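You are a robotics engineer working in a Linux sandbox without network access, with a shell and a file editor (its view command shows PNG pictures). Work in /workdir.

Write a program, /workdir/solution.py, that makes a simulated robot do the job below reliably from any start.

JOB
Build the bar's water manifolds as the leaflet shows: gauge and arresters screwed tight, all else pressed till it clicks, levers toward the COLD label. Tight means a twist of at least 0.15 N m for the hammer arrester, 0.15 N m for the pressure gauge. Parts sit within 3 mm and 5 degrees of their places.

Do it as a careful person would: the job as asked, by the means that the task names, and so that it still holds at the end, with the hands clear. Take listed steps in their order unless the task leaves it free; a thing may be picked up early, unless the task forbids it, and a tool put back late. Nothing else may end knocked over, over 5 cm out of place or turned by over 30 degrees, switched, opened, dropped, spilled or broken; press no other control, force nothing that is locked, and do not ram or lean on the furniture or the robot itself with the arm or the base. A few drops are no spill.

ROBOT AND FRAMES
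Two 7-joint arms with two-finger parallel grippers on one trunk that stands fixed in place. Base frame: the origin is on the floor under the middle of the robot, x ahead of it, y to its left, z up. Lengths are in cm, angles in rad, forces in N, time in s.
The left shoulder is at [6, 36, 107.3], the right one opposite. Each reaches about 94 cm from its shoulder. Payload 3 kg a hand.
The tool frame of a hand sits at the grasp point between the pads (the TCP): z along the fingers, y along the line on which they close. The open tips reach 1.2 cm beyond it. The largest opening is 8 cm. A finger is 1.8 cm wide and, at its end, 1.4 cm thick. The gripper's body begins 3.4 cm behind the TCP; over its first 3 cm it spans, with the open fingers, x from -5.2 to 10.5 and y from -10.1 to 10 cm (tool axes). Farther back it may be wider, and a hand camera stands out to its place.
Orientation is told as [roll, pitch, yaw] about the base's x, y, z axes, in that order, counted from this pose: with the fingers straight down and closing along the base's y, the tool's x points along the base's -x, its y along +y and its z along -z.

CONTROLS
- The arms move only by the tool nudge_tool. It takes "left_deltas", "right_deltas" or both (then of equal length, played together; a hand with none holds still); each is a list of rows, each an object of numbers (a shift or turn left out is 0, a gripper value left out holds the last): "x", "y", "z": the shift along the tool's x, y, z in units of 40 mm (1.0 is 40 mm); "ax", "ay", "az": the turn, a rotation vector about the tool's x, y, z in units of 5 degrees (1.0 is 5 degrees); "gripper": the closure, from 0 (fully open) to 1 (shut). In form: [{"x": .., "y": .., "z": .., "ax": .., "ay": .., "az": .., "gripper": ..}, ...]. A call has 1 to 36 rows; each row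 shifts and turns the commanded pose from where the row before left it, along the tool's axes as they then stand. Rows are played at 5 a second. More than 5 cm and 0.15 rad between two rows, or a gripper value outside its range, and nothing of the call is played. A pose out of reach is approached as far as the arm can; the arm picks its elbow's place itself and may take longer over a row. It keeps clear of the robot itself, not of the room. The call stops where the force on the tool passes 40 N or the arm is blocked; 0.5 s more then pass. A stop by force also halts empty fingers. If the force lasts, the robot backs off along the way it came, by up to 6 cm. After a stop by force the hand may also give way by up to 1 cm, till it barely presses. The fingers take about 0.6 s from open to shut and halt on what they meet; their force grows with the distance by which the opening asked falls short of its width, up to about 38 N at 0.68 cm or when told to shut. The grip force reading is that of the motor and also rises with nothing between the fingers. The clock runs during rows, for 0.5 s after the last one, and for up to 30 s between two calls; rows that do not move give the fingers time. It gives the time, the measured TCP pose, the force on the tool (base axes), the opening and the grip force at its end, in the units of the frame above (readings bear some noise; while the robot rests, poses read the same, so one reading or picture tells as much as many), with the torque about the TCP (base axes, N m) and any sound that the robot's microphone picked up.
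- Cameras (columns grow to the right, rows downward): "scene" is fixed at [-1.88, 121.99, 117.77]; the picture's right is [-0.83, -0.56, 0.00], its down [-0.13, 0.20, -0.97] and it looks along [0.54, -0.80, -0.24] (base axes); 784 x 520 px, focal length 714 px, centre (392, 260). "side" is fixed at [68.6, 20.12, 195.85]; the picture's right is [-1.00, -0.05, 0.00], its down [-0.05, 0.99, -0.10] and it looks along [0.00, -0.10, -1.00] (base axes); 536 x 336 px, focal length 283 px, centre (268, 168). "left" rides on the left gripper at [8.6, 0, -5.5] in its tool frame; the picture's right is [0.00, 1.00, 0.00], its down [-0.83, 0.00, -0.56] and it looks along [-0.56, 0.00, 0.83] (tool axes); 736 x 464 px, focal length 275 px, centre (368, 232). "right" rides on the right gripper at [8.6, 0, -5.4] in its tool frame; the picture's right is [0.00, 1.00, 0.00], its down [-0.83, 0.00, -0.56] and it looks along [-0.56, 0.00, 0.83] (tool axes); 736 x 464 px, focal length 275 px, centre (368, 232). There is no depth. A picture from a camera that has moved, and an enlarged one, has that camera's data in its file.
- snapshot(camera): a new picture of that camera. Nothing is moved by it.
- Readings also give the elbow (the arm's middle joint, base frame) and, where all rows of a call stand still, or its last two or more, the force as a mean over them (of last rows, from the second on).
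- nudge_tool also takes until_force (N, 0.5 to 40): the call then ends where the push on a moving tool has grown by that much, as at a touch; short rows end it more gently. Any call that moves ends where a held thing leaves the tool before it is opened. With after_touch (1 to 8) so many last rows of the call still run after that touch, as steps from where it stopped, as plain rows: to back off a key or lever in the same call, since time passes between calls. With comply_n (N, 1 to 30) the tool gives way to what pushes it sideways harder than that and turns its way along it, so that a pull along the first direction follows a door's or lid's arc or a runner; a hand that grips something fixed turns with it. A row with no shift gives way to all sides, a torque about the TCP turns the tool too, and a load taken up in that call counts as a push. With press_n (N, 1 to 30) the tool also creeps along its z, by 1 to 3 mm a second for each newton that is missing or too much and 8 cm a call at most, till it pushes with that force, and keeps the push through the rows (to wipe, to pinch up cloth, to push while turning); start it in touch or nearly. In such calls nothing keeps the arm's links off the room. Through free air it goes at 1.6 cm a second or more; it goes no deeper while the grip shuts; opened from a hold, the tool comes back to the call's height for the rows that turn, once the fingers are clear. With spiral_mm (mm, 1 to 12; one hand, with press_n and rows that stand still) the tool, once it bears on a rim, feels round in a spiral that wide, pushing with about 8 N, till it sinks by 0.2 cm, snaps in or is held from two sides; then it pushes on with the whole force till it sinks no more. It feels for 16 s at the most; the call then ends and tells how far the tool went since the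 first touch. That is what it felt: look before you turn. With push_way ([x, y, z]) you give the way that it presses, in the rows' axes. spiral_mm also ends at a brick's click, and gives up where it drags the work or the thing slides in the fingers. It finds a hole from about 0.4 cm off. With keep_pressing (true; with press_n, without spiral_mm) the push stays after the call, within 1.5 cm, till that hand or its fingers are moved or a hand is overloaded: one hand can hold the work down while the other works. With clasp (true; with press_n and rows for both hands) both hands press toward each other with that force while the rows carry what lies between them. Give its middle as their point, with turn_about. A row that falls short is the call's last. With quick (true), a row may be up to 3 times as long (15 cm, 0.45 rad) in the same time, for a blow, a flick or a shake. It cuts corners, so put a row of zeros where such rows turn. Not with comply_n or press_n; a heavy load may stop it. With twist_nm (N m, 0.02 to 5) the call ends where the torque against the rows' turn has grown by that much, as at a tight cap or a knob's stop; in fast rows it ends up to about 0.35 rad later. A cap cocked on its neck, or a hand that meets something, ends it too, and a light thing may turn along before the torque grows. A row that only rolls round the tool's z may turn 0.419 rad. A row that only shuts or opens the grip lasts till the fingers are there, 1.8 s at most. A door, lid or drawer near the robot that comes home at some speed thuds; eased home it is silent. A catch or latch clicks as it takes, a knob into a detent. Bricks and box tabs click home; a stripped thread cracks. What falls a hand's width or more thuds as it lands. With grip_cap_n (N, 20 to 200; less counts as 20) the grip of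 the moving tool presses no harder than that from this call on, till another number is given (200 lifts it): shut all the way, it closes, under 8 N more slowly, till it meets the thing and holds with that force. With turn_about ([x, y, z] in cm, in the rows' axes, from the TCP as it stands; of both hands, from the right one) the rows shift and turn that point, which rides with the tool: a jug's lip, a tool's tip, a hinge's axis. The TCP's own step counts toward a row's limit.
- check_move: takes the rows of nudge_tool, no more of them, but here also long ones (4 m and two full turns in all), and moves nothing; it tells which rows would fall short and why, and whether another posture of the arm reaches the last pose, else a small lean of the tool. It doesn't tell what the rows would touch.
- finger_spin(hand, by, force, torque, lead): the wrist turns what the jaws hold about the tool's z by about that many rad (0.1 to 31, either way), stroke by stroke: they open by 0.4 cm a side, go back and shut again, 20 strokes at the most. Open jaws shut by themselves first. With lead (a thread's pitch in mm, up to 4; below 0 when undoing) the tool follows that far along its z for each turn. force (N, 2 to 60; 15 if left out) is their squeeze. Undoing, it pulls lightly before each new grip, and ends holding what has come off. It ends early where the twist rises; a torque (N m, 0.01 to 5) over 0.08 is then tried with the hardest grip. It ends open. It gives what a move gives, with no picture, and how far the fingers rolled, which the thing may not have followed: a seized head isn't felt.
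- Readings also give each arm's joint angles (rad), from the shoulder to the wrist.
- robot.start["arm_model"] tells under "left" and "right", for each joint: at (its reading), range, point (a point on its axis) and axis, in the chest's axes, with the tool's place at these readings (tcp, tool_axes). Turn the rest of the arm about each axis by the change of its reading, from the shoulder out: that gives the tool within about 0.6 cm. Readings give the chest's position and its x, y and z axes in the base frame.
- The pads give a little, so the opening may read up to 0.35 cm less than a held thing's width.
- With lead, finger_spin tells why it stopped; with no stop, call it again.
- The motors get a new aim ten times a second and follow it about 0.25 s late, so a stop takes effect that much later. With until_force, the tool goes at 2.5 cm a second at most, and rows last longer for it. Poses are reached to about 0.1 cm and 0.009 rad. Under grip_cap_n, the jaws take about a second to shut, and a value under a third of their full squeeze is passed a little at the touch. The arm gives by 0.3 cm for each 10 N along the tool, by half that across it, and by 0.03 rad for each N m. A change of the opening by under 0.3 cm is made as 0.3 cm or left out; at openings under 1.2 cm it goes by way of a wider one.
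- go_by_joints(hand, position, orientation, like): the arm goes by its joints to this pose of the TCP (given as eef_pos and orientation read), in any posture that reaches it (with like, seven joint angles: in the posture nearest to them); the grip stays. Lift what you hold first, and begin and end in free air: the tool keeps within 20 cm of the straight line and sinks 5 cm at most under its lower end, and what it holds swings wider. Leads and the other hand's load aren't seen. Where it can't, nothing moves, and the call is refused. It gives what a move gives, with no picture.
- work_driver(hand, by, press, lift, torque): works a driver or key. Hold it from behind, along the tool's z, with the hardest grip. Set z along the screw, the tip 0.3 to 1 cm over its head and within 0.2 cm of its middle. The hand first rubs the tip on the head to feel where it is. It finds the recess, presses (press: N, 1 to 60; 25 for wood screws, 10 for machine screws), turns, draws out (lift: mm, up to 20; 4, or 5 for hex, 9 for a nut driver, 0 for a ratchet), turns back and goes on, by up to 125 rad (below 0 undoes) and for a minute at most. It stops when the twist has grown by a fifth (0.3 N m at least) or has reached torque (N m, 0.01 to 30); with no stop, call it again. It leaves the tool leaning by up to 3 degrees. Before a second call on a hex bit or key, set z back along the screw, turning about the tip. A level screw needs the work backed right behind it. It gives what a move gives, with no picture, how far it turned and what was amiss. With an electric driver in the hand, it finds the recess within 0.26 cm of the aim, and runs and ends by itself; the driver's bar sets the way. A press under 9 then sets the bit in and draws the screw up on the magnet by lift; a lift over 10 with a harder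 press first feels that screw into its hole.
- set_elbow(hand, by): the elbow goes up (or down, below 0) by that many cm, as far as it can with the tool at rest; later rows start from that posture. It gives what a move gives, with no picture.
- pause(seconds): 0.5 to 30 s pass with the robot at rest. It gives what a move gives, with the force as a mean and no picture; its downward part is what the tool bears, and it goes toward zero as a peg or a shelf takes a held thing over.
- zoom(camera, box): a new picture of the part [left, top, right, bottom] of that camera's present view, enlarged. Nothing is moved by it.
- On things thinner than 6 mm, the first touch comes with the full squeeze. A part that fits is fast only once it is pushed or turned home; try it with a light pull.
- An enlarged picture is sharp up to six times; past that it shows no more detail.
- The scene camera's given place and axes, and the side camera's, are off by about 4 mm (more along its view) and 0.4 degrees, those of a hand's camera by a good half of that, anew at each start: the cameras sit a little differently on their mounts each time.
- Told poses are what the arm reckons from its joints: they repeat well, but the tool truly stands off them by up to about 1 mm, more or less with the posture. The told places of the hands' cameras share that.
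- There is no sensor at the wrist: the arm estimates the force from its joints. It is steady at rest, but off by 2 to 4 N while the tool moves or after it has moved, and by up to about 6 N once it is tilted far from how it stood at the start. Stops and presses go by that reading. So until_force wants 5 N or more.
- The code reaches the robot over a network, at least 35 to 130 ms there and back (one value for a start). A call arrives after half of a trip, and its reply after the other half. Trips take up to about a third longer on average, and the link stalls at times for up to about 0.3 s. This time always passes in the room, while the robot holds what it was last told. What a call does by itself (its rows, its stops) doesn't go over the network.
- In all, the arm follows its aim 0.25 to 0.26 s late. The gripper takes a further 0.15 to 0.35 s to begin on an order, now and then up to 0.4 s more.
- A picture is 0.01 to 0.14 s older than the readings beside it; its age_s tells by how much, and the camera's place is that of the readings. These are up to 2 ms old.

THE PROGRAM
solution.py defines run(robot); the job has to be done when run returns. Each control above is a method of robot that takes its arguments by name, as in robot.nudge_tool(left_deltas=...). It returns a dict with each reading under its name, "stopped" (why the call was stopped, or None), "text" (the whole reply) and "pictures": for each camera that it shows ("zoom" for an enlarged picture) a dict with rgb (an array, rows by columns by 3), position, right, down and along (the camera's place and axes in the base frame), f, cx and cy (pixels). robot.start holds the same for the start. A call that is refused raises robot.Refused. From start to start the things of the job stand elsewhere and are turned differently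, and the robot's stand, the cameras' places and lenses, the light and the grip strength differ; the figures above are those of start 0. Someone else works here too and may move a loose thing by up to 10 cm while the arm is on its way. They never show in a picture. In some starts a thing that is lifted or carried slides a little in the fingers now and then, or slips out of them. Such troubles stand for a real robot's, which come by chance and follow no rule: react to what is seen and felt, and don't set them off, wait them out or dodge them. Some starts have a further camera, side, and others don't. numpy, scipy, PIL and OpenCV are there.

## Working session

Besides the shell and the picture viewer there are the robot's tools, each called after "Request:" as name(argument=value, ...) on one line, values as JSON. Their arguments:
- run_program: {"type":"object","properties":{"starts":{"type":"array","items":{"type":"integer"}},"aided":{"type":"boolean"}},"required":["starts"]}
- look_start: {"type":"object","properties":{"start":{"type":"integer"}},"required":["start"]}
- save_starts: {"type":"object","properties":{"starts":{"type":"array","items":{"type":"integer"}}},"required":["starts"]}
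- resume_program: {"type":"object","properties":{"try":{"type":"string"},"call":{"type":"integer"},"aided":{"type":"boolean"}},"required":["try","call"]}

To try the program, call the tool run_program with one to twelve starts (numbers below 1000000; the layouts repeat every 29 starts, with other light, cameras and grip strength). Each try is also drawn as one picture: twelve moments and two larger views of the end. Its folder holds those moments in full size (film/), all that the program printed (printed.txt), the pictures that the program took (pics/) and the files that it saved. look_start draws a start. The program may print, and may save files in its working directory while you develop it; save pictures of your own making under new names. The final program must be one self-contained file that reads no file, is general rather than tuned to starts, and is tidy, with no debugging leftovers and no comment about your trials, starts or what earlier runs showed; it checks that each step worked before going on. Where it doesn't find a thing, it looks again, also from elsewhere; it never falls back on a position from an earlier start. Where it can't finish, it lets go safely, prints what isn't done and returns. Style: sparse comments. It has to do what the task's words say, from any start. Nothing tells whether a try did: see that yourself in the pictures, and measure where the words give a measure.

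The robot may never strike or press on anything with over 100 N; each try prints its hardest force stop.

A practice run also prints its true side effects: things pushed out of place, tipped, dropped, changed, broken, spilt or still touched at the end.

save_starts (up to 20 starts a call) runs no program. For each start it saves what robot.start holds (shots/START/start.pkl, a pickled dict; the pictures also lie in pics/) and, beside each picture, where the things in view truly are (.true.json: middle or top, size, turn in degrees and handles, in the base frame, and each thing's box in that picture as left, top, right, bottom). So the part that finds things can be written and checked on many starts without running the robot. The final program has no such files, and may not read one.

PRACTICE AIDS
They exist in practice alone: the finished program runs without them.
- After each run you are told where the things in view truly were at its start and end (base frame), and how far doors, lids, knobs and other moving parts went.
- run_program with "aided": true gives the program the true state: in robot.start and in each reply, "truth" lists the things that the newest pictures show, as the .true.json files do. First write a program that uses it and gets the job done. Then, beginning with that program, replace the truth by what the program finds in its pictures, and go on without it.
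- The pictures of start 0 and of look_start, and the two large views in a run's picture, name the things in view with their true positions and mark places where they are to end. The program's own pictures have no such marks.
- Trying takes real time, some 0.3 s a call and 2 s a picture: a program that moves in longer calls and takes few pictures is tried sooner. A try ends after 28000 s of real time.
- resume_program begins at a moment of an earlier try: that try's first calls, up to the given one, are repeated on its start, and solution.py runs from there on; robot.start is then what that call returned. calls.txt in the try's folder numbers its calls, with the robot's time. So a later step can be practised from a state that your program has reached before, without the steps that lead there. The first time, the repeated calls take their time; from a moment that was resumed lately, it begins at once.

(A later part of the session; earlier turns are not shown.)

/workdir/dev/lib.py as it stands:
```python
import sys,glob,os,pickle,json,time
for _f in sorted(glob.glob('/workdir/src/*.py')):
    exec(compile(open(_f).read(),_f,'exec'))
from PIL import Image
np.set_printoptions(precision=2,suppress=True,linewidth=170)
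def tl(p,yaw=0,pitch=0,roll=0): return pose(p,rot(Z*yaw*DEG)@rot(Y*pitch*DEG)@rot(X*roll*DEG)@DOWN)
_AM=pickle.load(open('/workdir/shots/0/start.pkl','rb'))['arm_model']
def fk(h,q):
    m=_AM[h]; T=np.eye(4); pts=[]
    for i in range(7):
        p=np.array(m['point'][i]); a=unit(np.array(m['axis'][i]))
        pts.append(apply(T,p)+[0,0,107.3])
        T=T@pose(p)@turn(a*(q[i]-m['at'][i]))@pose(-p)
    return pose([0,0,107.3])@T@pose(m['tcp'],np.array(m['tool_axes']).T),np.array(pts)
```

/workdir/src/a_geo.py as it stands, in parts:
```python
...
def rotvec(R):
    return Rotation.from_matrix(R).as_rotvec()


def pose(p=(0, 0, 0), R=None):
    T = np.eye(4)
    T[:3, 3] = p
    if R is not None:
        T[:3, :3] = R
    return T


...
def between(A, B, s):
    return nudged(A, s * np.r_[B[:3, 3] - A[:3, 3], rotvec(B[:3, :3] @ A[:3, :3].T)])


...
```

View /tmp/a.png

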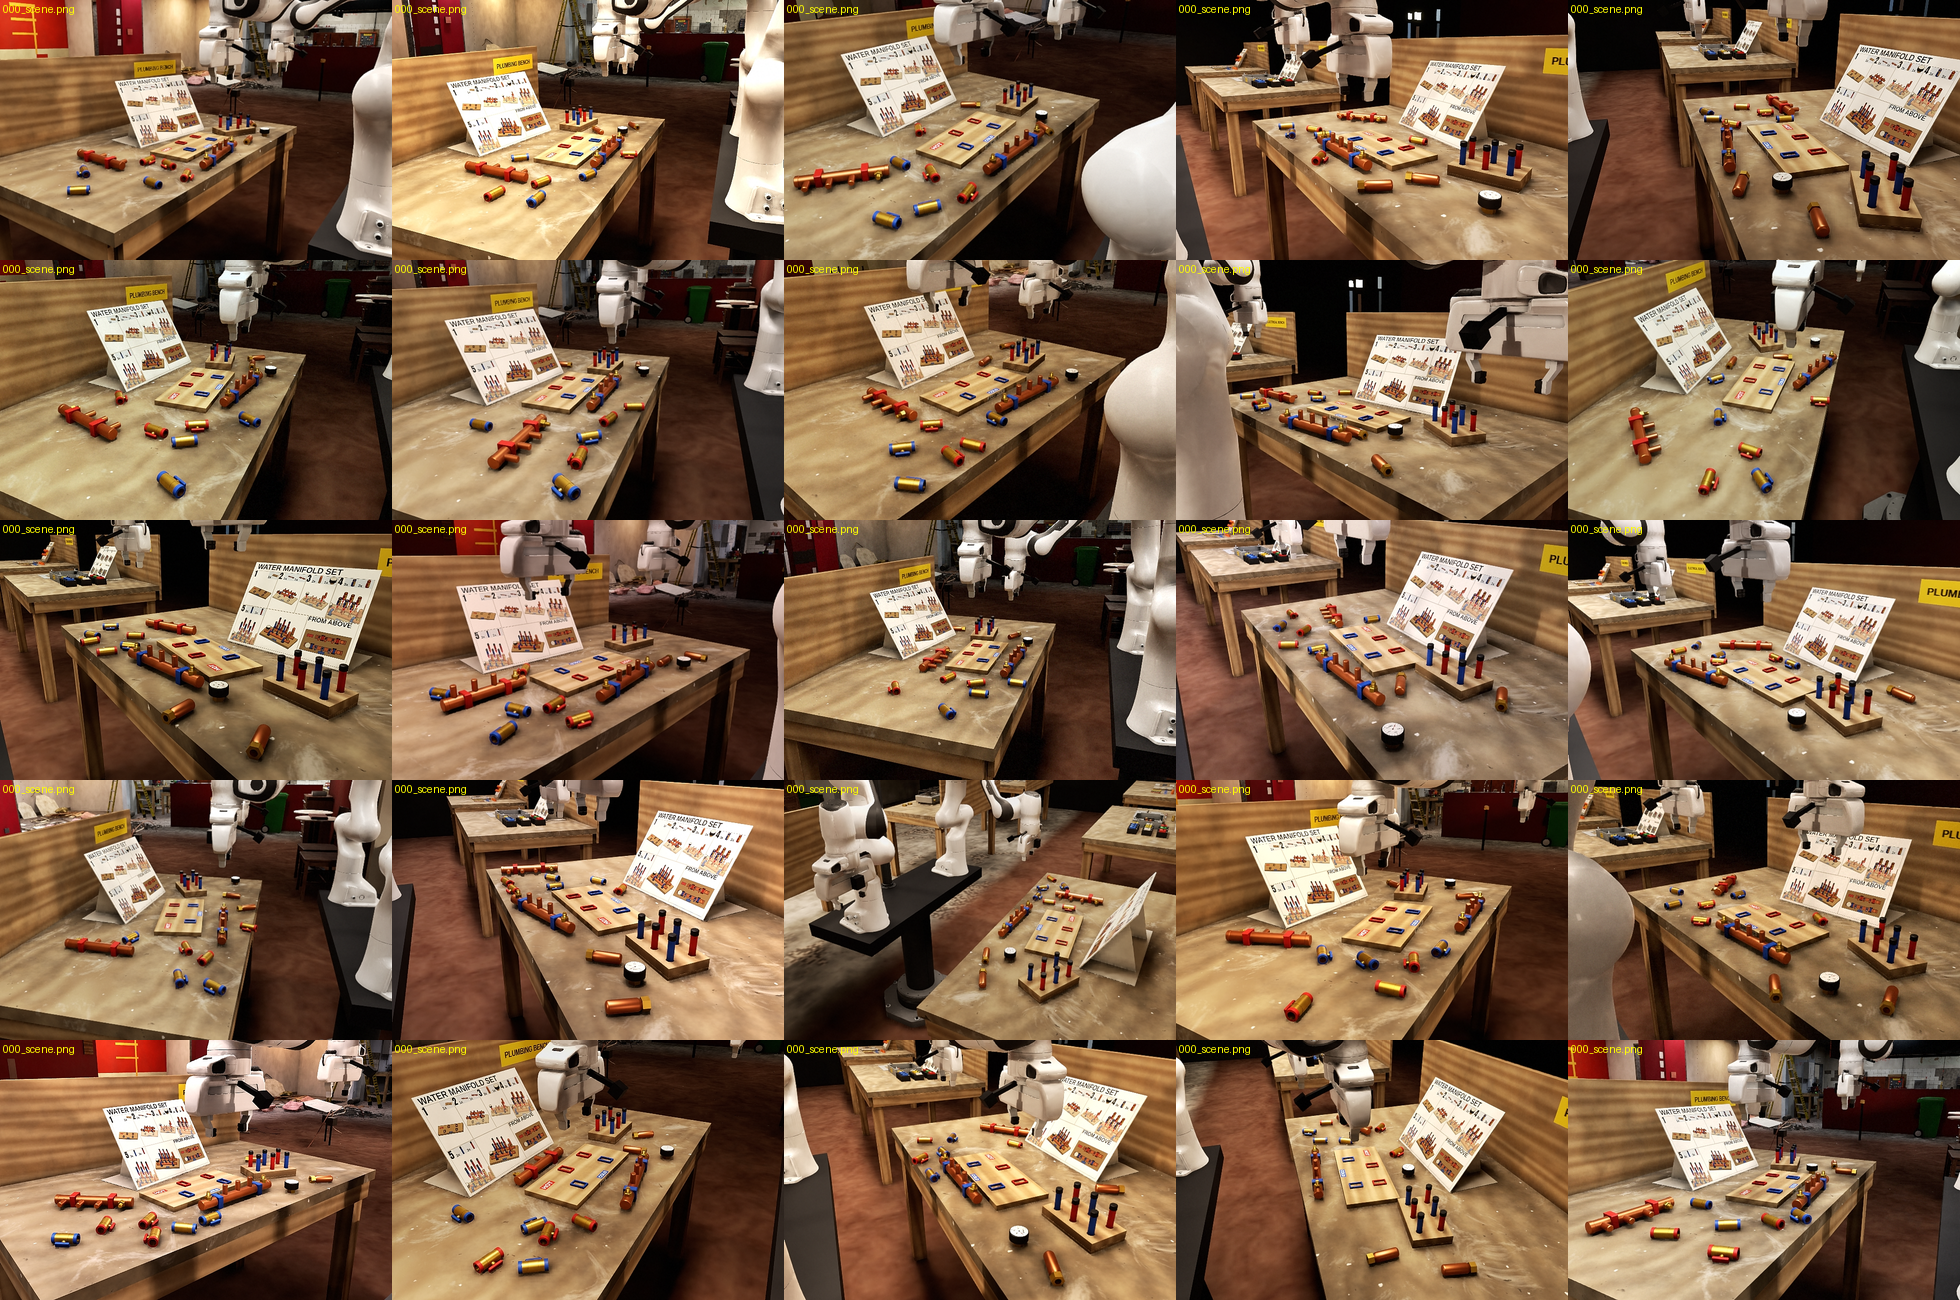

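```bash
cd /workdir; df -h . | tail -1; cat > src/f_robot.py <<'EOF'
class Trouble(Exception):
    pass


def tool(p, yaw=0.0, pitch=0.0, roll=0.0):
    return pose(p, rot(Z * yaw) @ rot(Y * pitch) @ rot(X * roll) @ DOWN)


def steps(way, length, angle):
    """The way's poses after the first, with more put in between so that no step is too long."""
    out = []
    for A, B in zip(way, way[1:]):
        d, a = gap(A, B)
        n = int(max(1, np.ceil(d / length), np.ceil(a / angle)))
        out += [between(A, B, (i + 1) / n) for i in range(n)]
    return out


class Hand:
    def __init__(self, robot, name):
        self.robot, self.name, self.side = robot, name, 1 if name == "left" else -1
        self.shoulder = np.add(robot.start["arm_model"][name]["point"][0], robot.start["chest position"])
        self.mount, self.heard = np.eye(4), ""
        self.read(robot.start)
        self.aim = self.pose

    def read(self, reply):
        def get(key):
            return np.array(reply[f"{self.name}_{key}"], float)

        self.pose = pose(get("eef_pos"), Rotation.from_euler("xyz", get("orientation")).as_matrix() @ DOWN)
        self.force, self.torque, self.joints = get("force"), get("torque"), get("joint angles")
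        self.width, self.stopped, self.text = float(get("width")), reply["stopped"], reply["text"]
        self.heard += str(reply.get("heard", ""))

    def call(self, control, **arguments):
        self.read(getattr(self.robot, control)(hand=self.name, **arguments))
        self.aim = self.pose

    def play(self, rows, **options):
        self.read(self.robot.nudge_tool(**{self.name + "_deltas": rows}, **options))

    def follow(self, way, length=4.5, angle=0.14, width=None, **options):
        """Moves the tool through the poses; tells whether it got through without a stop."""
        poses = [self.aim] + steps([self.aim, *way], length, angle)
        rows = []
        for A, B in zip(poses, poses[1:]):
            D = inv(A) @ B
            values = np.r_[D[:3, 3] / 4, rotvec(D[:3, :3]) / (5 * DEG)]
            rows.append(dict(zip(("x", "y", "z", "ax", "ay", "az"), values.tolist())))
        if width is not None:
            rows[0]["gripper"] = 1 - width / 8
        for i in range(0, len(rows), 36):
            self.play(rows[i:i + 36], **options)
            self.aim = poses[min(i + 36, len(rows))]
            d, a = gap(self.aim, self.pose)
            self.aim = between(self.aim, self.pose, 1 if self.stopped or d > 0.4 or a > 0.03 else 0.5)
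            if self.stopped:
                return False
        return True

    def grip(self, width, **options):
        self.play([{"gripper": 1 - width / 8}], **options)

    def picture(self, box=None):
        if box is None:
            return self.robot.snapshot(camera=self.name)["pictures"][self.name]
        return self.robot.zoom(camera=self.name, box=[int(b) for b in box])["pictures"]["zoom"]
EOF
cat > solution.py <<'EOF'
exec(open('/workdir/dev/lib.py').read())
def run(robot):
    t0=time.time()
    H={n:Hand(robot,n) for n in('left','right')}
    b=[t for t in robot.start['truth'] if t['name']=='manifold board'][0]['centre']
    log=[]
    def go(h,p,yaw,pitch=0):
        a=np.r_[h.cur]; c=np.r_[p[0],p[1]*h.side,p[2],yaw*h.side,pitch]; h.cur=c
        n=int(max(1,np.linalg.norm(c[:3]-a[:3])/4+1,np.hypot(c[3]-a[3],c[4]-a[4])/7.5+1))
        way=[tl(v[:3],v[3],v[4]) for v in np.linspace(a,c,n+1)[1:]]
        t=time.time(); h.follow(way); print(h.name,c,'err',np.round(gap(h.pose,way[-1]),3),h.joints,h.stopped,round(time.time()-t,1))
    def shot(h):
        t=time.time()
        r=robot.snapshot(camera=h.name); log.append((h.name,h.pose,h.width,r.get('truth'))); print('  pic',round(time.time()-t,1))
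    for h in H.values():
        h.cur=np.r_[h.pose[:3,3],0,0]; go(h,(h.cur[0],h.cur[1]*h.side,105),0)
    for h in sorted(H.values(),key=lambda h:-h.cur[1]*h.side): go(h,(42,52,105),0)
    for h in H.values():
        by=b[1]*h.side
        go(h,(52,50,104),0,20); shot(h)
        go(h,(55,14,104),0,20); shot(h)
        go(h,(b[0]-12,by+3,89),0,0); shot(h)
        go(h,(b[0]-4,by+12,89),-90,0); shot(h)
        go(h,(b[0]-2,by+5,89),-180,20); shot(h)
        go(h,(b[0]-2,by+5,104),-180,20)
        go(h,(80,16,104),-180,30); shot(h)
        go(h,(82,46,104),-180,30); shot(h)
        go(h,(42,52,105),0)
    pickle.dump(log,open('log.pkl','wb')); print('real',time.time()-t0,t0%10000,h.text[:40])
EOF
```

```text
/dev/vda        252G  1.8G   80G   3% /
```

Request:
run_program(starts=[0,1,2,3], aided=true)

```text
start 0: the program ran to its end; ended at 58 s after 36 calls; force stops 0; side effects: none; picture: runs/019_start0/film.png
truly, at the start (base frame, cm): manifold board middle [78.4, 3.1, 75.3], turned -87.0 degrees; hot manifold middle [94.2, 37.9, 75.8], turned -3.0 degrees; hot valve middle [60.2, 33.0, 75.1], turned -156.0 degrees; pipe stub middle [80.7, -23.9, 79.0], turned -115.0 degrees; hot valve middle [71.8, 28.6, 75.1], turned 70.0 degrees; pipe stub middle [72.7, -26.8, 79.0], turned -115.0 degrees; hot valve middle [80.0, 29.0, 75.1], turned -178.0 degrees; pipe stub middle [75.6, -34.8, 79.0], turned -115.0 degrees; hammer arrester middle [62.7, -17.4, 75.3], turned -77.0 degrees; cold manifold middle [61.9, 9.1, 77.3], turned 97.0 degrees; cold valve middle [79.7, 60.0, 75.1], turned -48.0 degrees; pipe stub middle [75.3, -21.4, 79.0], turned -115.0 degrees; cold valve middle [65.3, 43.4, 75.1], turned -98.0 degrees; pipe stub middle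 [78.1, -29.4, 79.0], turned -115.0 degrees; cold valve middle [90.1, 50.1, 75.1], turned 59.0 degrees; pipe stub middle [70.2, -32.2, 79.0], turned -115.0 degrees
truly, at the end (base frame, cm): manifold board middle [78.4, 3.1, 75.3], turned -87.0 degrees; hot manifold middle [94.2, 37.9, 75.8], turned -3.0 degrees; hot valve middle [60.2, 33.0, 75.1], turned -156.0 degrees; pipe stub middle [80.7, -23.9, 79.0], turned -115.0 degrees; hot valve middle [71.8, 28.6, 75.1], turned 70.0 degrees; pipe stub middle [72.7, -26.8, 79.0], turned -115.0 degrees; hot valve middle [80.0, 29.0, 75.1], turned -178.0 degrees; pipe stub middle [75.6, -34.8, 79.0], turned -115.0 degrees; hammer arrester middle [62.7, -17.4, 75.3], turned -77.0 degrees; cold manifold middle [61.9, 9.1, 77.3], turned 97.0 degrees; cold valve middle [79.7, 60.0, 75.1], turned -48.0 degrees; pipe stub middle [75.3, -21.4, 79.0], turned -115.0 degrees; cold valve middle [65.3, 43.4, 75.1], turned -98.0 degrees; pipe stub middle [78.1, -29.4, 79.0], turned -115.0 degrees; cold valve middle [90.1, 50.1, 75.1], turned 59.0 degrees; pipe stub middle [70.2, -32.2, 79.0], turned -115.0 degrees
left [ 50.85  28.31 105.     0.     0.  ] err [0.04 0.  ] [ 0.07 -0.25  0.1   2.4   0.03  0.99  0.15] None 0.5
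right [ 52.95 -24.19 105.     0.     0.  ] err [0.07 0.  ] [ 0.15 -0.16  0.09  2.32  0.02  0.99  0.23] None 0.3
left [ 42  52 105   0   0] err [0.17 0.  ] [-0.17 -0.46 -0.24  2.58 -0.12  1.01 -0.31] None 1.1
right [ 42 -52 105   0   0] err [0.07 0.  ] [-0.13 -0.47 -0.28  2.58 -0.14  1.01 -0.3 ] None 0.9
left [ 52  50 104   0  20] err [0.18 0.01] [-0.1   0.03 -0.17  2.06 -0.08  1.39 -0.23] None 0.9
  pic 0.6
left [ 55  14 104   0  20] err [0.07 0.01] [0.24 0.19 0.15 1.86 0.1  1.42 0.35] None 1.3
  pic 0.7
left [66.4  6.1 89.   0.   0. ] err [0.17 0.01] [ 0.36  0.59  0.12  1.71 -0.09  0.84  0.52] None 1.1
  pic 0.5
left [ 74.4  15.1  89.  -90.    0. ] err [0.05 0.  ] [ 0.02  0.75  0.36  1.49 -0.3   0.96 -1.11] None 1.4
  pic 0.7
left [  76.4    8.1   89.  -180.    20. ] err [0.04 0.  ] [-0.01  0.79  0.48  1.55 -0.78  0.65 -2.27] None 1.3
  pic 0.6
left [  76.4    8.1  104.  -180.    20. ] err [0.11 0.  ] [-0.07  0.61  0.6   1.49 -0.61  0.88 -2.41] None 0.9
left [  80   16  104 -180   30] err [0.12 0.01] [-0.18  0.56  0.55  1.61 -0.7   0.62 -2.42] None 0.7
  pic 0.5
left [  82   46  104 -180   30] err [0.08 0.01] [-0.69  0.58  0.65  1.64 -0.47  0.53 -3.  ] None 1.2
  pic 0.5
left [ 42  52 105   0   0] err [0.15 0.  ] [-0.68 -0.46  0.25  2.58  0.13  1.01 -0.53] None 2.6
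right [ 52 -50 104   0  20] err [0.04 0.01] [-0.05  0.04 -0.21  2.06 -0.09  1.38 -0.23] None 0.6
  pic 0.5
right [ 55 -14 104   0  20] err [0.07 0.  ] [0.27 0.19 0.11 1.86 0.11 1.42 0.35] None 1.0
  pic 0.5
right [66.4  0.1 89.   0.   0. ] err [0.06 0.  ] [ 0.46  0.68  0.1   1.55 -0.08  0.92  0.58] None 0.8
  pic 0.7
right [74.4 -8.9 89.  90.   0. ] err [0.09 0.01] [ 0.12  0.81  0.34  1.37 -0.29  1.   -1.05] None 1.4
  pic 0.6
right [ 76.4  -1.9  89.  180.   20. ] err [0.02 0.  ] [ 0.12  0.87  0.46  1.41 -0.76  0.72 -2.24] None 1.3
  pic 0.7
right [ 76.4  -1.9 104.  180.   20. ] err [0.06 0.  ] [ 0.08  0.69  0.55  1.33 -0.62  0.96 -2.36] None 0.5
right [ 80 -16 104 180  30] err [0.14 0.01] [-0.15  0.55  0.51  1.61 -0.67  0.61 -2.45] None 0.6
  pic 0.6
right [ 82 -46 104 180  30] err [0.1 0. ] [-0.67  0.57  0.62  1.65 -0.43  0.52 -3.03] None 0.9
  pic 0.7
right [ 42 -52 105   0   0] err [0.11 0.01] [-0.64 -0.46  0.21  2.59  0.11  1.   -0.51] None 2.2
real 31.87040376663208 5227.895406961441 clock: 57.5
left_eef_pos: [41.97, 52.08,

start 1: the program ran to its end; ended at 57 s after 36 calls; force stops 0; side effects: none; picture: runs/019_start1/film.png
truly, at the start (base frame, cm): manifold board middle [68.2, 12.7, 75.3], turned -92.0 degrees; hot manifold middle [82.4, 44.5, 75.8], turned -3.0 degrees; hot valve middle [66.0, 46.0, 75.1], turned -22.0 degrees; pipe stub middle [84.6, -13.8, 79.0], turned -98.0 degrees; hot valve middle [47.2, 12.9, 75.1], turned 110.0 degrees; pipe stub middle [77.9, -18.9, 79.0], turned -98.0 degrees; hot valve middle [74.4, 58.0, 75.1], turned -9.0 degrees; pipe stub middle [83.0, -25.7, 79.0], turned -98.0 degrees; hammer arrester middle [68.8, -12.8, 75.3], turned 135.0 degrees; cold manifold middle [54.7, 13.6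, 77.3], turned -91.0 degrees; cold valve middle [54.8, 35.7, 75.1], turned -19.0 degrees; pipe stub middle [78.7, -13.0, 79.0], turned -98.0 degrees; cold valve middle [83.0, 30.2, 75.1], turned -50.0 degrees; pipe stub middle [83.8, -19.7, 79.0], turned -98.0 degrees; cold valve middle [61.7, 56.6, 75.1], turned 0.0 degrees; pipe stub middle [77.1, -24.9, 79.0], turned -98.0 degrees
truly, at the end (base frame, cm): manifold board middle [68.2, 12.7, 75.3], turned -92.0 degrees; hot manifold middle [82.4, 44.5, 75.8], turned -3.0 degrees; hot valve middle [66.0, 46.0, 75.1], turned -22.0 degrees; pipe stub middle [84.6, -13.8, 79.0], turned -98.0 degrees; hot valve middle [47.2, 12.9, 75.1], turned 110.0 degrees; pipe stub middle [77.9, -18.9, 79.0], turned -98.0 degrees; hot valve middle [74.4, 58.0, 75.1], turned -9.0 degrees; pipe stub middle [83.0, -25.7, 79.0], turned -98.0 degrees; hammer arrester middle [68.8, -12.8, 75.3], turned 135.0 degrees; cold manifold middle [54.7, 13.6, 77.3], turned -91.0 degrees; cold valve middle [54.8, 35.7, 75.1], turned -19.0 degrees; pipe stub middle [78.7, -13.0, 79.0], turned -98.0 degrees; cold valve middle [83.0, 30.2, 75.1], turned -50.0 degrees; pipe stub middle [83.8, -19.7, 79.0], turned -98.0 degrees; cold valve middle [61.7, 56.6, 75.1], turned 0.0 degrees; pipe stub middle [77.1, -24.9, 79.0], turned -98.0 degrees
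left [ 51.03  24.82 105.     0.     0.  ] err [0.05 0.  ] [ 0.1  -0.23  0.14  2.38  0.04  0.99  0.21] None 0.5
right [ 58.35 -22.94 105.     0.     0.  ] err [0.07 0.  ] [ 0.16 -0.    0.08  2.13  0.    1.01  0.24] None 0.3
left [ 42  52 105   0   0] err [0.04 0.  ] [-0.16 -0.46 -0.25  2.58 -0.12  1.01 -0.32] None 0.9
right [ 42 -52 105   0   0] err [0.08 0.  ] [-0.13 -0.46 -0.27  2.58 -0.14  1.01 -0.3 ] None 1.3
left [ 52  50 104   0  20] err [0.02 0.01] [-0.09  0.04 -0.17  2.06 -0.09  1.39 -0.23] None 0.8
  pic 0.6
left [ 55  14 104   0  20] err [0.12 0.  ] [0.24 0.19 0.15 1.86 0.1  1.41 0.36] None 1.0
  pic 0.5
left [56.2 15.7 89.   0.   0. ] err [0.08 0.  ] [ 0.27  0.26  0.12  2.25 -0.05  0.63  0.42] None 0.6
  pic 0.6
left [ 64.2  24.7  89.  -90.    0. ] err [0.07 0.  ] [-0.09  0.39  0.29  2.06 -0.16  0.71 -1.27] None 1.3
  pic 0.6
left [  66.2   17.7   89.  -180.    20. ] err [0.02 0.01] [-0.12  0.44  0.39  2.11 -0.74  0.35 -2.26] None 1.4
  pic 0.6
left [  66.2   17.7  104.  -180.    20. ] err [0.1 0. ] [-0.29  0.16  0.61  2.09 -0.34  0.61 -2.59] None 0.6
left [  80   16  104 -180   30] err [0.08 0.  ] [-0.12  0.54  0.47  1.61 -0.65  0.6  -2.46] None 0.6
  pic 0.5
left [  82   46  104 -180   30] err [0.1 0. ] [-0.64  0.56  0.59  1.65 -0.4   0.51 -3.05] None 0.9
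  pic 0.6
left [ 42  52 105   0   0] err [0.14 0.01] [-0.56 -0.46  0.14  2.59  0.07  1.01 -0.47] None 2.3
right [ 52 -50 104   0  20] err [0.11 0.  ] [-0.06  0.03 -0.21  2.07 -0.08  1.38 -0.23] None 0.9
  pic 0.6
right [ 55 -14 104   0  20] err [0.09 0.  ] [0.27 0.19 0.11 1.87 0.11 1.42 0.35] None 1.4
  pic 0.6
right [56.2  9.7 89.   0.   0. ] err [0.12 0.01] [ 0.6   0.61  0.16  1.68 -0.12  0.86  0.81] None 1.0
  pic 0.5
right [64.2  0.7 89.  90.   0. ] err [0.13 0.  ] [ 0.23  0.67  0.4   1.63 -0.32  0.9  -0.82] None 1.6
  pic 0.6
right [ 66.2   7.7  89.  180.   20. ] err [0.02 0.01] [ 0.26  0.77  0.48  1.58 -0.84  0.72 -1.96] None 1.3
  pic 0.5
right [ 66.2   7.7 104.  180.   20. ] err [0.05 0.  ] [ 0.2   0.58  0.6   1.51 -0.66  0.96 -2.13] None 0.5
right [ 80 -16 104 180  30] err [0.11 0.  ] [-0.15  0.55  0.52  1.61 -0.68  0.61 -2.44] None 0.7
  pic 0.6
right [ 82 -46 104 180  30] err [0.12 0.  ] [-0.67  0.57  0.62  1.65 -0.44  0.52 -3.02] None 1.1
  pic 0.5
right [ 42 -52 105   0   0] err [0.14 0.01] [-0.65 -0.46  0.22  2.58  0.11  1.02 -0.51] None 2.6
real 31.605076789855957 5228.131535291672 clock: 57.1
left_eef_pos: [41.89, 51.94,

start 2: the program ran to its end; ended at 56 s after 36 calls; force stops 0; side effects: none; picture: runs/019_start2/film.png
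truly, at the start (base frame, cm): manifold board middle [67.7, -6.0, 75.3], turned -85.0 degrees; hot manifold middle [78.3, 35.0, 75.8], turned -129.0 degrees; hot valve middle [62.0, 19.1, 75.1], turned 62.0 degrees; pipe stub middle [72.1, -34.1, 79.0], turned -85.0 degrees; hot valve middle [84.3, 1.3, 75.1], turned -130.0 degrees; pipe stub middle [66.7, -40.7, 79.0], turned -85.0 degrees; hot valve middle [48.0, 19.7, 75.1], turned -168.0 degrees; pipe stub middle [73.2, -46.1, 79.0], turned -85.0 degrees; hammer arrester middle [50.1, -25.7, 75.3], turned -29.0 degrees; cold manifold middle [49.4, -5.4, 77.3], turned -92.0 degrees; cold valve middle [72.7, 19.8, 75.1], turned -90.0 degrees; pipe stub middle [66.1, -34.7, 79.0], turned -85.0 degrees; cold valve middle [52.9, 29.5, 75.1], turned -32.0 degrees; pipe stub middle [72.7, -40.1, 79.0], turned -85.0 degrees; cold valve middle [56.7, 37.7, 75.1], turned -76.0 degrees; pipe stub middle [67.3, -46.6, 79.0], turned -85.0 degrees
truly, at the end (base frame, cm): manifold board middle [67.7, -6.0, 75.3], turned -85.0 degrees; hot manifold middle [78.3, 35.0, 75.8], turned -129.0 degrees; hot valve middle [62.0, 19.1, 75.1], turned 62.0 degrees; pipe stub middle [72.1, -34.1, 79.0], turned -85.0 degrees; hot valve middle [84.3, 1.3, 75.1], turned -130.0 degrees; pipe stub middle [66.7, -40.7, 79.0], turned -85.0 degrees; hot valve middle [48.0, 19.7, 75.1], turned -168.0 degrees; pipe stub middle [73.2, -46.1, 79.0], turned -85.0 degrees; hammer arrester middle [50.1, -25.7, 75.3], turned -29.0 degrees; cold manifold middle [49.4, -5.4, 77.3], turned -92.0 degrees; cold valve middle [72.7, 19.8, 75.1], turned -90.0 degrees; pipe stub middle [66.1, -34.7, 79.0], turned -85.0 degrees; cold valve middle [52.9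, 29.5, 75.1], turned -32.0 degrees; pipe stub middle [72.7, -40.1, 79.0], turned -85.0 degrees; cold valve middle [56.7, 37.7, 75.1], turned -76.0 degrees; pipe stub middle [67.3, -46.6, 79.0], turned -85.0 degrees
left [ 50.52  14.54 105.     0.     0.  ] err [0.09 0.  ] [ 0.35 -0.14  0.1   2.29  0.02  0.99  0.44] None 0.5
right [ 46.76 -26.76 105.     0.     0.  ] err [0.03 0.  ] [ 0.09 -0.37  0.13  2.52  0.05  0.99  0.18] None 0.3
right [ 42 -52 105   0   0] err [0.07 0.  ] [-0.16 -0.46 -0.25  2.58 -0.13  1.01 -0.32] None 0.8
left [ 42  52 105   0   0] err [0.11 0.  ] [-0.02 -0.48 -0.38  2.58 -0.2   1.02 -0.25] None 1.1
left [ 52  50 104   0  20] err [0.08 0.  ] [ 0.07  0.04 -0.33  2.06 -0.08  1.38 -0.23] None 0.8
  pic 0.5
left [ 55  14 104   0  20] err [0.09 0.  ] [0.38 0.19 0.   1.86 0.13 1.42 0.34] None 1.1
  pic 0.7
left [55.7 -3.  89.   0.   0. ] err [0.1 0. ] [ 0.65  0.47  0.02  1.9  -0.01  0.77  0.67] None 0.8
  pic 0.7
left [ 63.7   6.   89.  -90.    0. ] err [0.06 0.01] [ 0.25  0.54  0.26  1.81 -0.18  0.81 -0.98] None 1.4
  pic 0.7
left [  65.7   -1.    89.  -180.    20. ] err [0.09 0.  ] [ 0.24  0.62  0.36  1.79 -0.74  0.57 -2.04] None 1.3
  pic 0.9
left [  65.7   -1.   104.  -180.    20. ] err [0.05 0.  ] [ 0.15  0.4   0.5   1.74 -0.53  0.81 -2.23] None 0.7
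left [  80   16  104 -180   30] err [0.12 0.  ] [-0.06  0.53  0.39  1.62 -0.58  0.58 -2.49] None 0.8
  pic 0.6
left [  82   46  104 -180   30] err [0.09 0.  ] [-0.59  0.55  0.52  1.65 -0.33  0.5  -3.1 ] None 0.9
  pic 0.7
left [ 42  52 105   0   0] err [0.03 0.  ] [-0.5  -0.45  0.07  2.59  0.04  1.   -0.45] None 2.2
right [ 52 -50 104   0  20] err [0.08 0.01] [-0.09  0.04 -0.18  2.06 -0.08  1.39 -0.23] None 0.7
  pic 0.5
right [ 55 -14 104   0  20] err [0.12 0.  ] [0.24 0.19 0.14 1.86 0.1  1.42 0.35] None 1.4
  pic 0.6
right [55.7 -9.  89.   0.   0. ] err [0.05 0.  ] [ 0.35  0.32  0.14  2.16 -0.08  0.67  0.55] None 0.7
  pic 0.7
right [ 63.7 -18.   89.   90.    0. ] err [0.07 0.  ] [-0.02  0.43  0.33  2.01 -0.2   0.73 -1.13] None 1.6
  pic 0.6
right [ 65.7 -11.   89.  180.   20. ] err [0.12 0.01] [-0.03  0.49  0.42  2.03 -0.8   0.43 -2.13] None 1.3
  pic 0.7
right [ 65.7 -11.  104.  180.   20. ] err [0.09 0.  ] [-0.18  0.23  0.63  2.   -0.44  0.68 -2.43] None 0.7
right [ 80 -16 104 180  30] err [0.13 0.01] [-0.13  0.55  0.48  1.61 -0.65  0.61 -2.44] None 0.7
  pic 0.5
right [ 82 -46 104 180  30] err [0.08 0.  ] [-0.65  0.57  0.6   1.64 -0.41  0.52 -3.05] None 0.9
  pic 0.7
right [ 42 -52 105   0   0] err [0.08 0.01] [-0.57 -0.46  0.15  2.59  0.08  1.   -0.48] None 2.1
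real 32.00744414329529 5226.864201545715 clock: 56.1
left_eef_pos: [42.03, 52.01,

start 3: the program ran to its end; ended at 59 s after 36 calls; force stops 0; side effects: none; picture: runs/019_start3/film.png
truly, at the start (base frame, cm): manifold board middle [70.5, -5.7, 75.3], turned -88.0 degrees; hot manifold middle [86.0, 33.5, 75.8], turned -54.0 degrees; hot valve middle [85.8, -7.2, 75.1], turned 20.0 degrees; pipe stub middle [82.5, -33.4, 79.0], turned -70.0 degrees; hot valve middle [49.5, -6.6, 75.1], turned -41.0 degrees; pipe stub middle [78.9, -41.0, 79.0], turned -70.0 degrees; hot valve middle [61.4, 26.3, 75.1], turned 27.0 degrees; pipe stub middle [86.5, -44.7, 79.0], turned -70.0 degrees; hammer arrester middle [64.4, -34.3, 75.3], turned -49.0 degrees; cold manifold middle [56.3, -6.5, 77.3], turned -89.0 degrees; cold valve middle [50.9, 24.7, 75.1], turned 160.0 degrees; pipe stub middle [76.8, -35.4, 79.0], turned -70.0 degrees; cold valve middle [60.5, 17.5, 75.1], turned 81.0 degrees; pipe stub middle [84.5, -39.0, 79.0], turned -70.0 degrees; cold valve middle [53.6, 37.8, 75.1], turned 78.0 degrees; pipe stub middle [80.9, -46.7, 79.0], turned -70.0 degrees
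truly, at the end (base frame, cm): manifold board middle [70.5, -5.7, 75.3], turned -88.0 degrees; hot manifold middle [86.0, 33.5, 75.8], turned -54.0 degrees; hot valve middle [85.8, -7.2, 75.1], turned 20.0 degrees; pipe stub middle [82.5, -33.4, 79.0], turned -70.0 degrees; hot valve middle [49.5, -6.6, 75.1], turned -41.0 degrees; pipe stub middle [78.9, -41.0, 79.0], turned -70.0 degrees; hot valve middle [61.4, 26.3, 75.1], turned 27.0 degrees; pipe stub middle [86.5, -44.7, 79.0], turned -70.0 degrees; hammer arrester middle [64.4, -34.3, 75.3], turned -49.0 degrees; cold manifold middle [56.3, -6.5, 77.3], turned -89.0 degrees; cold valve middle [50.9, 24.7, 75.1], turned 160.0 degrees; pipe stub middle [76.8, -35.4, 79.0], turned -70.0 degrees; cold valve middle [60.5, 17.5, 75.1], turned 81.0 degrees; pipe stub middle [84.5, -39.0, 79.0], turned -70.0 degrees; cold valve middle [53.6, 37.8, 75.1], turned 78.0 degrees; pipe stub middle [80.9, -46.7, 79.0], turned -70.0 degrees
left [ 47.85   7.83 105.     0.     0.  ] err [0.03 0.  ] [ 0.51 -0.11  0.09  2.25  0.01  1.    0.58] None 0.7
right [ 45.95 -34.13 105.     0.     0.  ] err [0.05 0.  ] [ 0.02 -0.43  0.02  2.57  0.01  1.    0.04] None 0.4
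right [ 42 -52 105   0   0] err [0.15 0.  ] [-0.16 -0.46 -0.24  2.58 -0.13  1.01 -0.31] None 1.0
left [ 42  52 105   0   0] err [0.09 0.  ] [ 0.09 -0.51 -0.48  2.58 -0.26  1.03 -0.2 ] None 1.6
left [ 52  50 104   0  20] err [0.13 0.  ] [ 0.2   0.04 -0.46  2.07 -0.07  1.38 -0.24] None 0.9
  pic 0.6
left [ 55  14 104   0  20] err [0.18 0.  ] [ 0.48  0.19 -0.12  1.87  0.15  1.42  0.32] None 1.3
  pic 0.6
left [58.5 -2.7 89.   0.   0. ] err [0.18 0.  ] [ 0.72  0.53 -0.1   1.81  0.07  0.81  0.59] None 0.8
  pic 0.6
left [ 66.5   6.3  89.  -90.    0. ] err [0.12 0.01] [ 0.32  0.59  0.16  1.71 -0.12  0.85 -1.03] None 1.6
  pic 0.6
left [  68.5   -0.7   89.  -180.    20. ] err [0.09 0.  ] [ 0.31  0.66  0.26  1.71 -0.63  0.57 -2.15] None 1.3
  pic 0.6
left [  68.5   -0.7  104.  -180.    20. ] err [0.07 0.  ] [ 0.24  0.45  0.37  1.65 -0.48  0.82 -2.3 ] None 0.6
left [  80   16  104 -180   30] err [0.16 0.01] [ 0.01  0.52  0.3   1.62 -0.5   0.56 -2.54] None 0.7
  pic 0.5
left [  82   46  104 -180   30] err [0.04 0.  ] [-0.49  0.52  0.41  1.65 -0.23  0.49 -3.16] None 1.0
  pic 0.6
left [ 42  52 105   0   0] err [0.09 0.  ] [-0.39 -0.45 -0.03  2.58 -0.01  1.   -0.4 ] None 2.4
right [ 52 -50 104   0  20] err [0.06 0.  ] [-0.09  0.03 -0.17  2.07 -0.09  1.38 -0.23] None 1.0
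  pic 0.5
right [ 55 -14 104   0  20] err [0.18 0.  ] [0.24 0.19 0.15 1.87 0.1  1.42 0.36] None 1.1
  pic 0.6
right [58.5 -8.7 89.   0.   0. ] err [0.1 0. ] [ 0.35  0.38  0.13  2.06 -0.07  0.7   0.53] None 0.7
  pic 0.7
right [ 66.5 -17.7  89.   90.    0. ] err [0.06 0.  ] [-0.03  0.5   0.35  1.9  -0.23  0.79 -1.13] None 1.3
  pic 0.6
right [ 68.5 -10.7  89.  180.   20. ] err [0.09 0.  ] [-0.05  0.56  0.45  1.93 -0.79  0.48 -2.17] None 1.3
  pic 0.6
right [ 68.5 -10.7 104.  180.   20. ] err [0.07 0.  ] [-0.18  0.33  0.63  1.89 -0.5   0.72 -2.41] None 0.6
right [ 80 -16 104 180  30] err [0.04 0.01] [-0.14  0.55  0.5   1.6  -0.68  0.62 -2.44] None 0.6
  pic 0.5
right [ 82 -46 104 180  30] err [0.15 0.  ] [-0.67  0.57  0.62  1.65 -0.43  0.52 -3.03] None 0.9
  pic 0.6
right [ 42 -52 105   0   0] err [0.1  0.01] [-0.63 -0.46  0.2   2.59  0.11  1.   -0.5 ] None 2.1
real 32.128962993621826 5227.666427612305 clock: 58.7
left_eef_pos: [42.01, 51.92,
```

```bash
cd /workdir; sed -i 's/^def run(robot):/def run(robot):\n    print=lambda *a:None/' solution.py; (sleep 25; ps aux --sort=-rss | head -16 | cut -c1-170; free -m) > /tmp/ps.txt 2>&1 &
```

```text
(no output)
```

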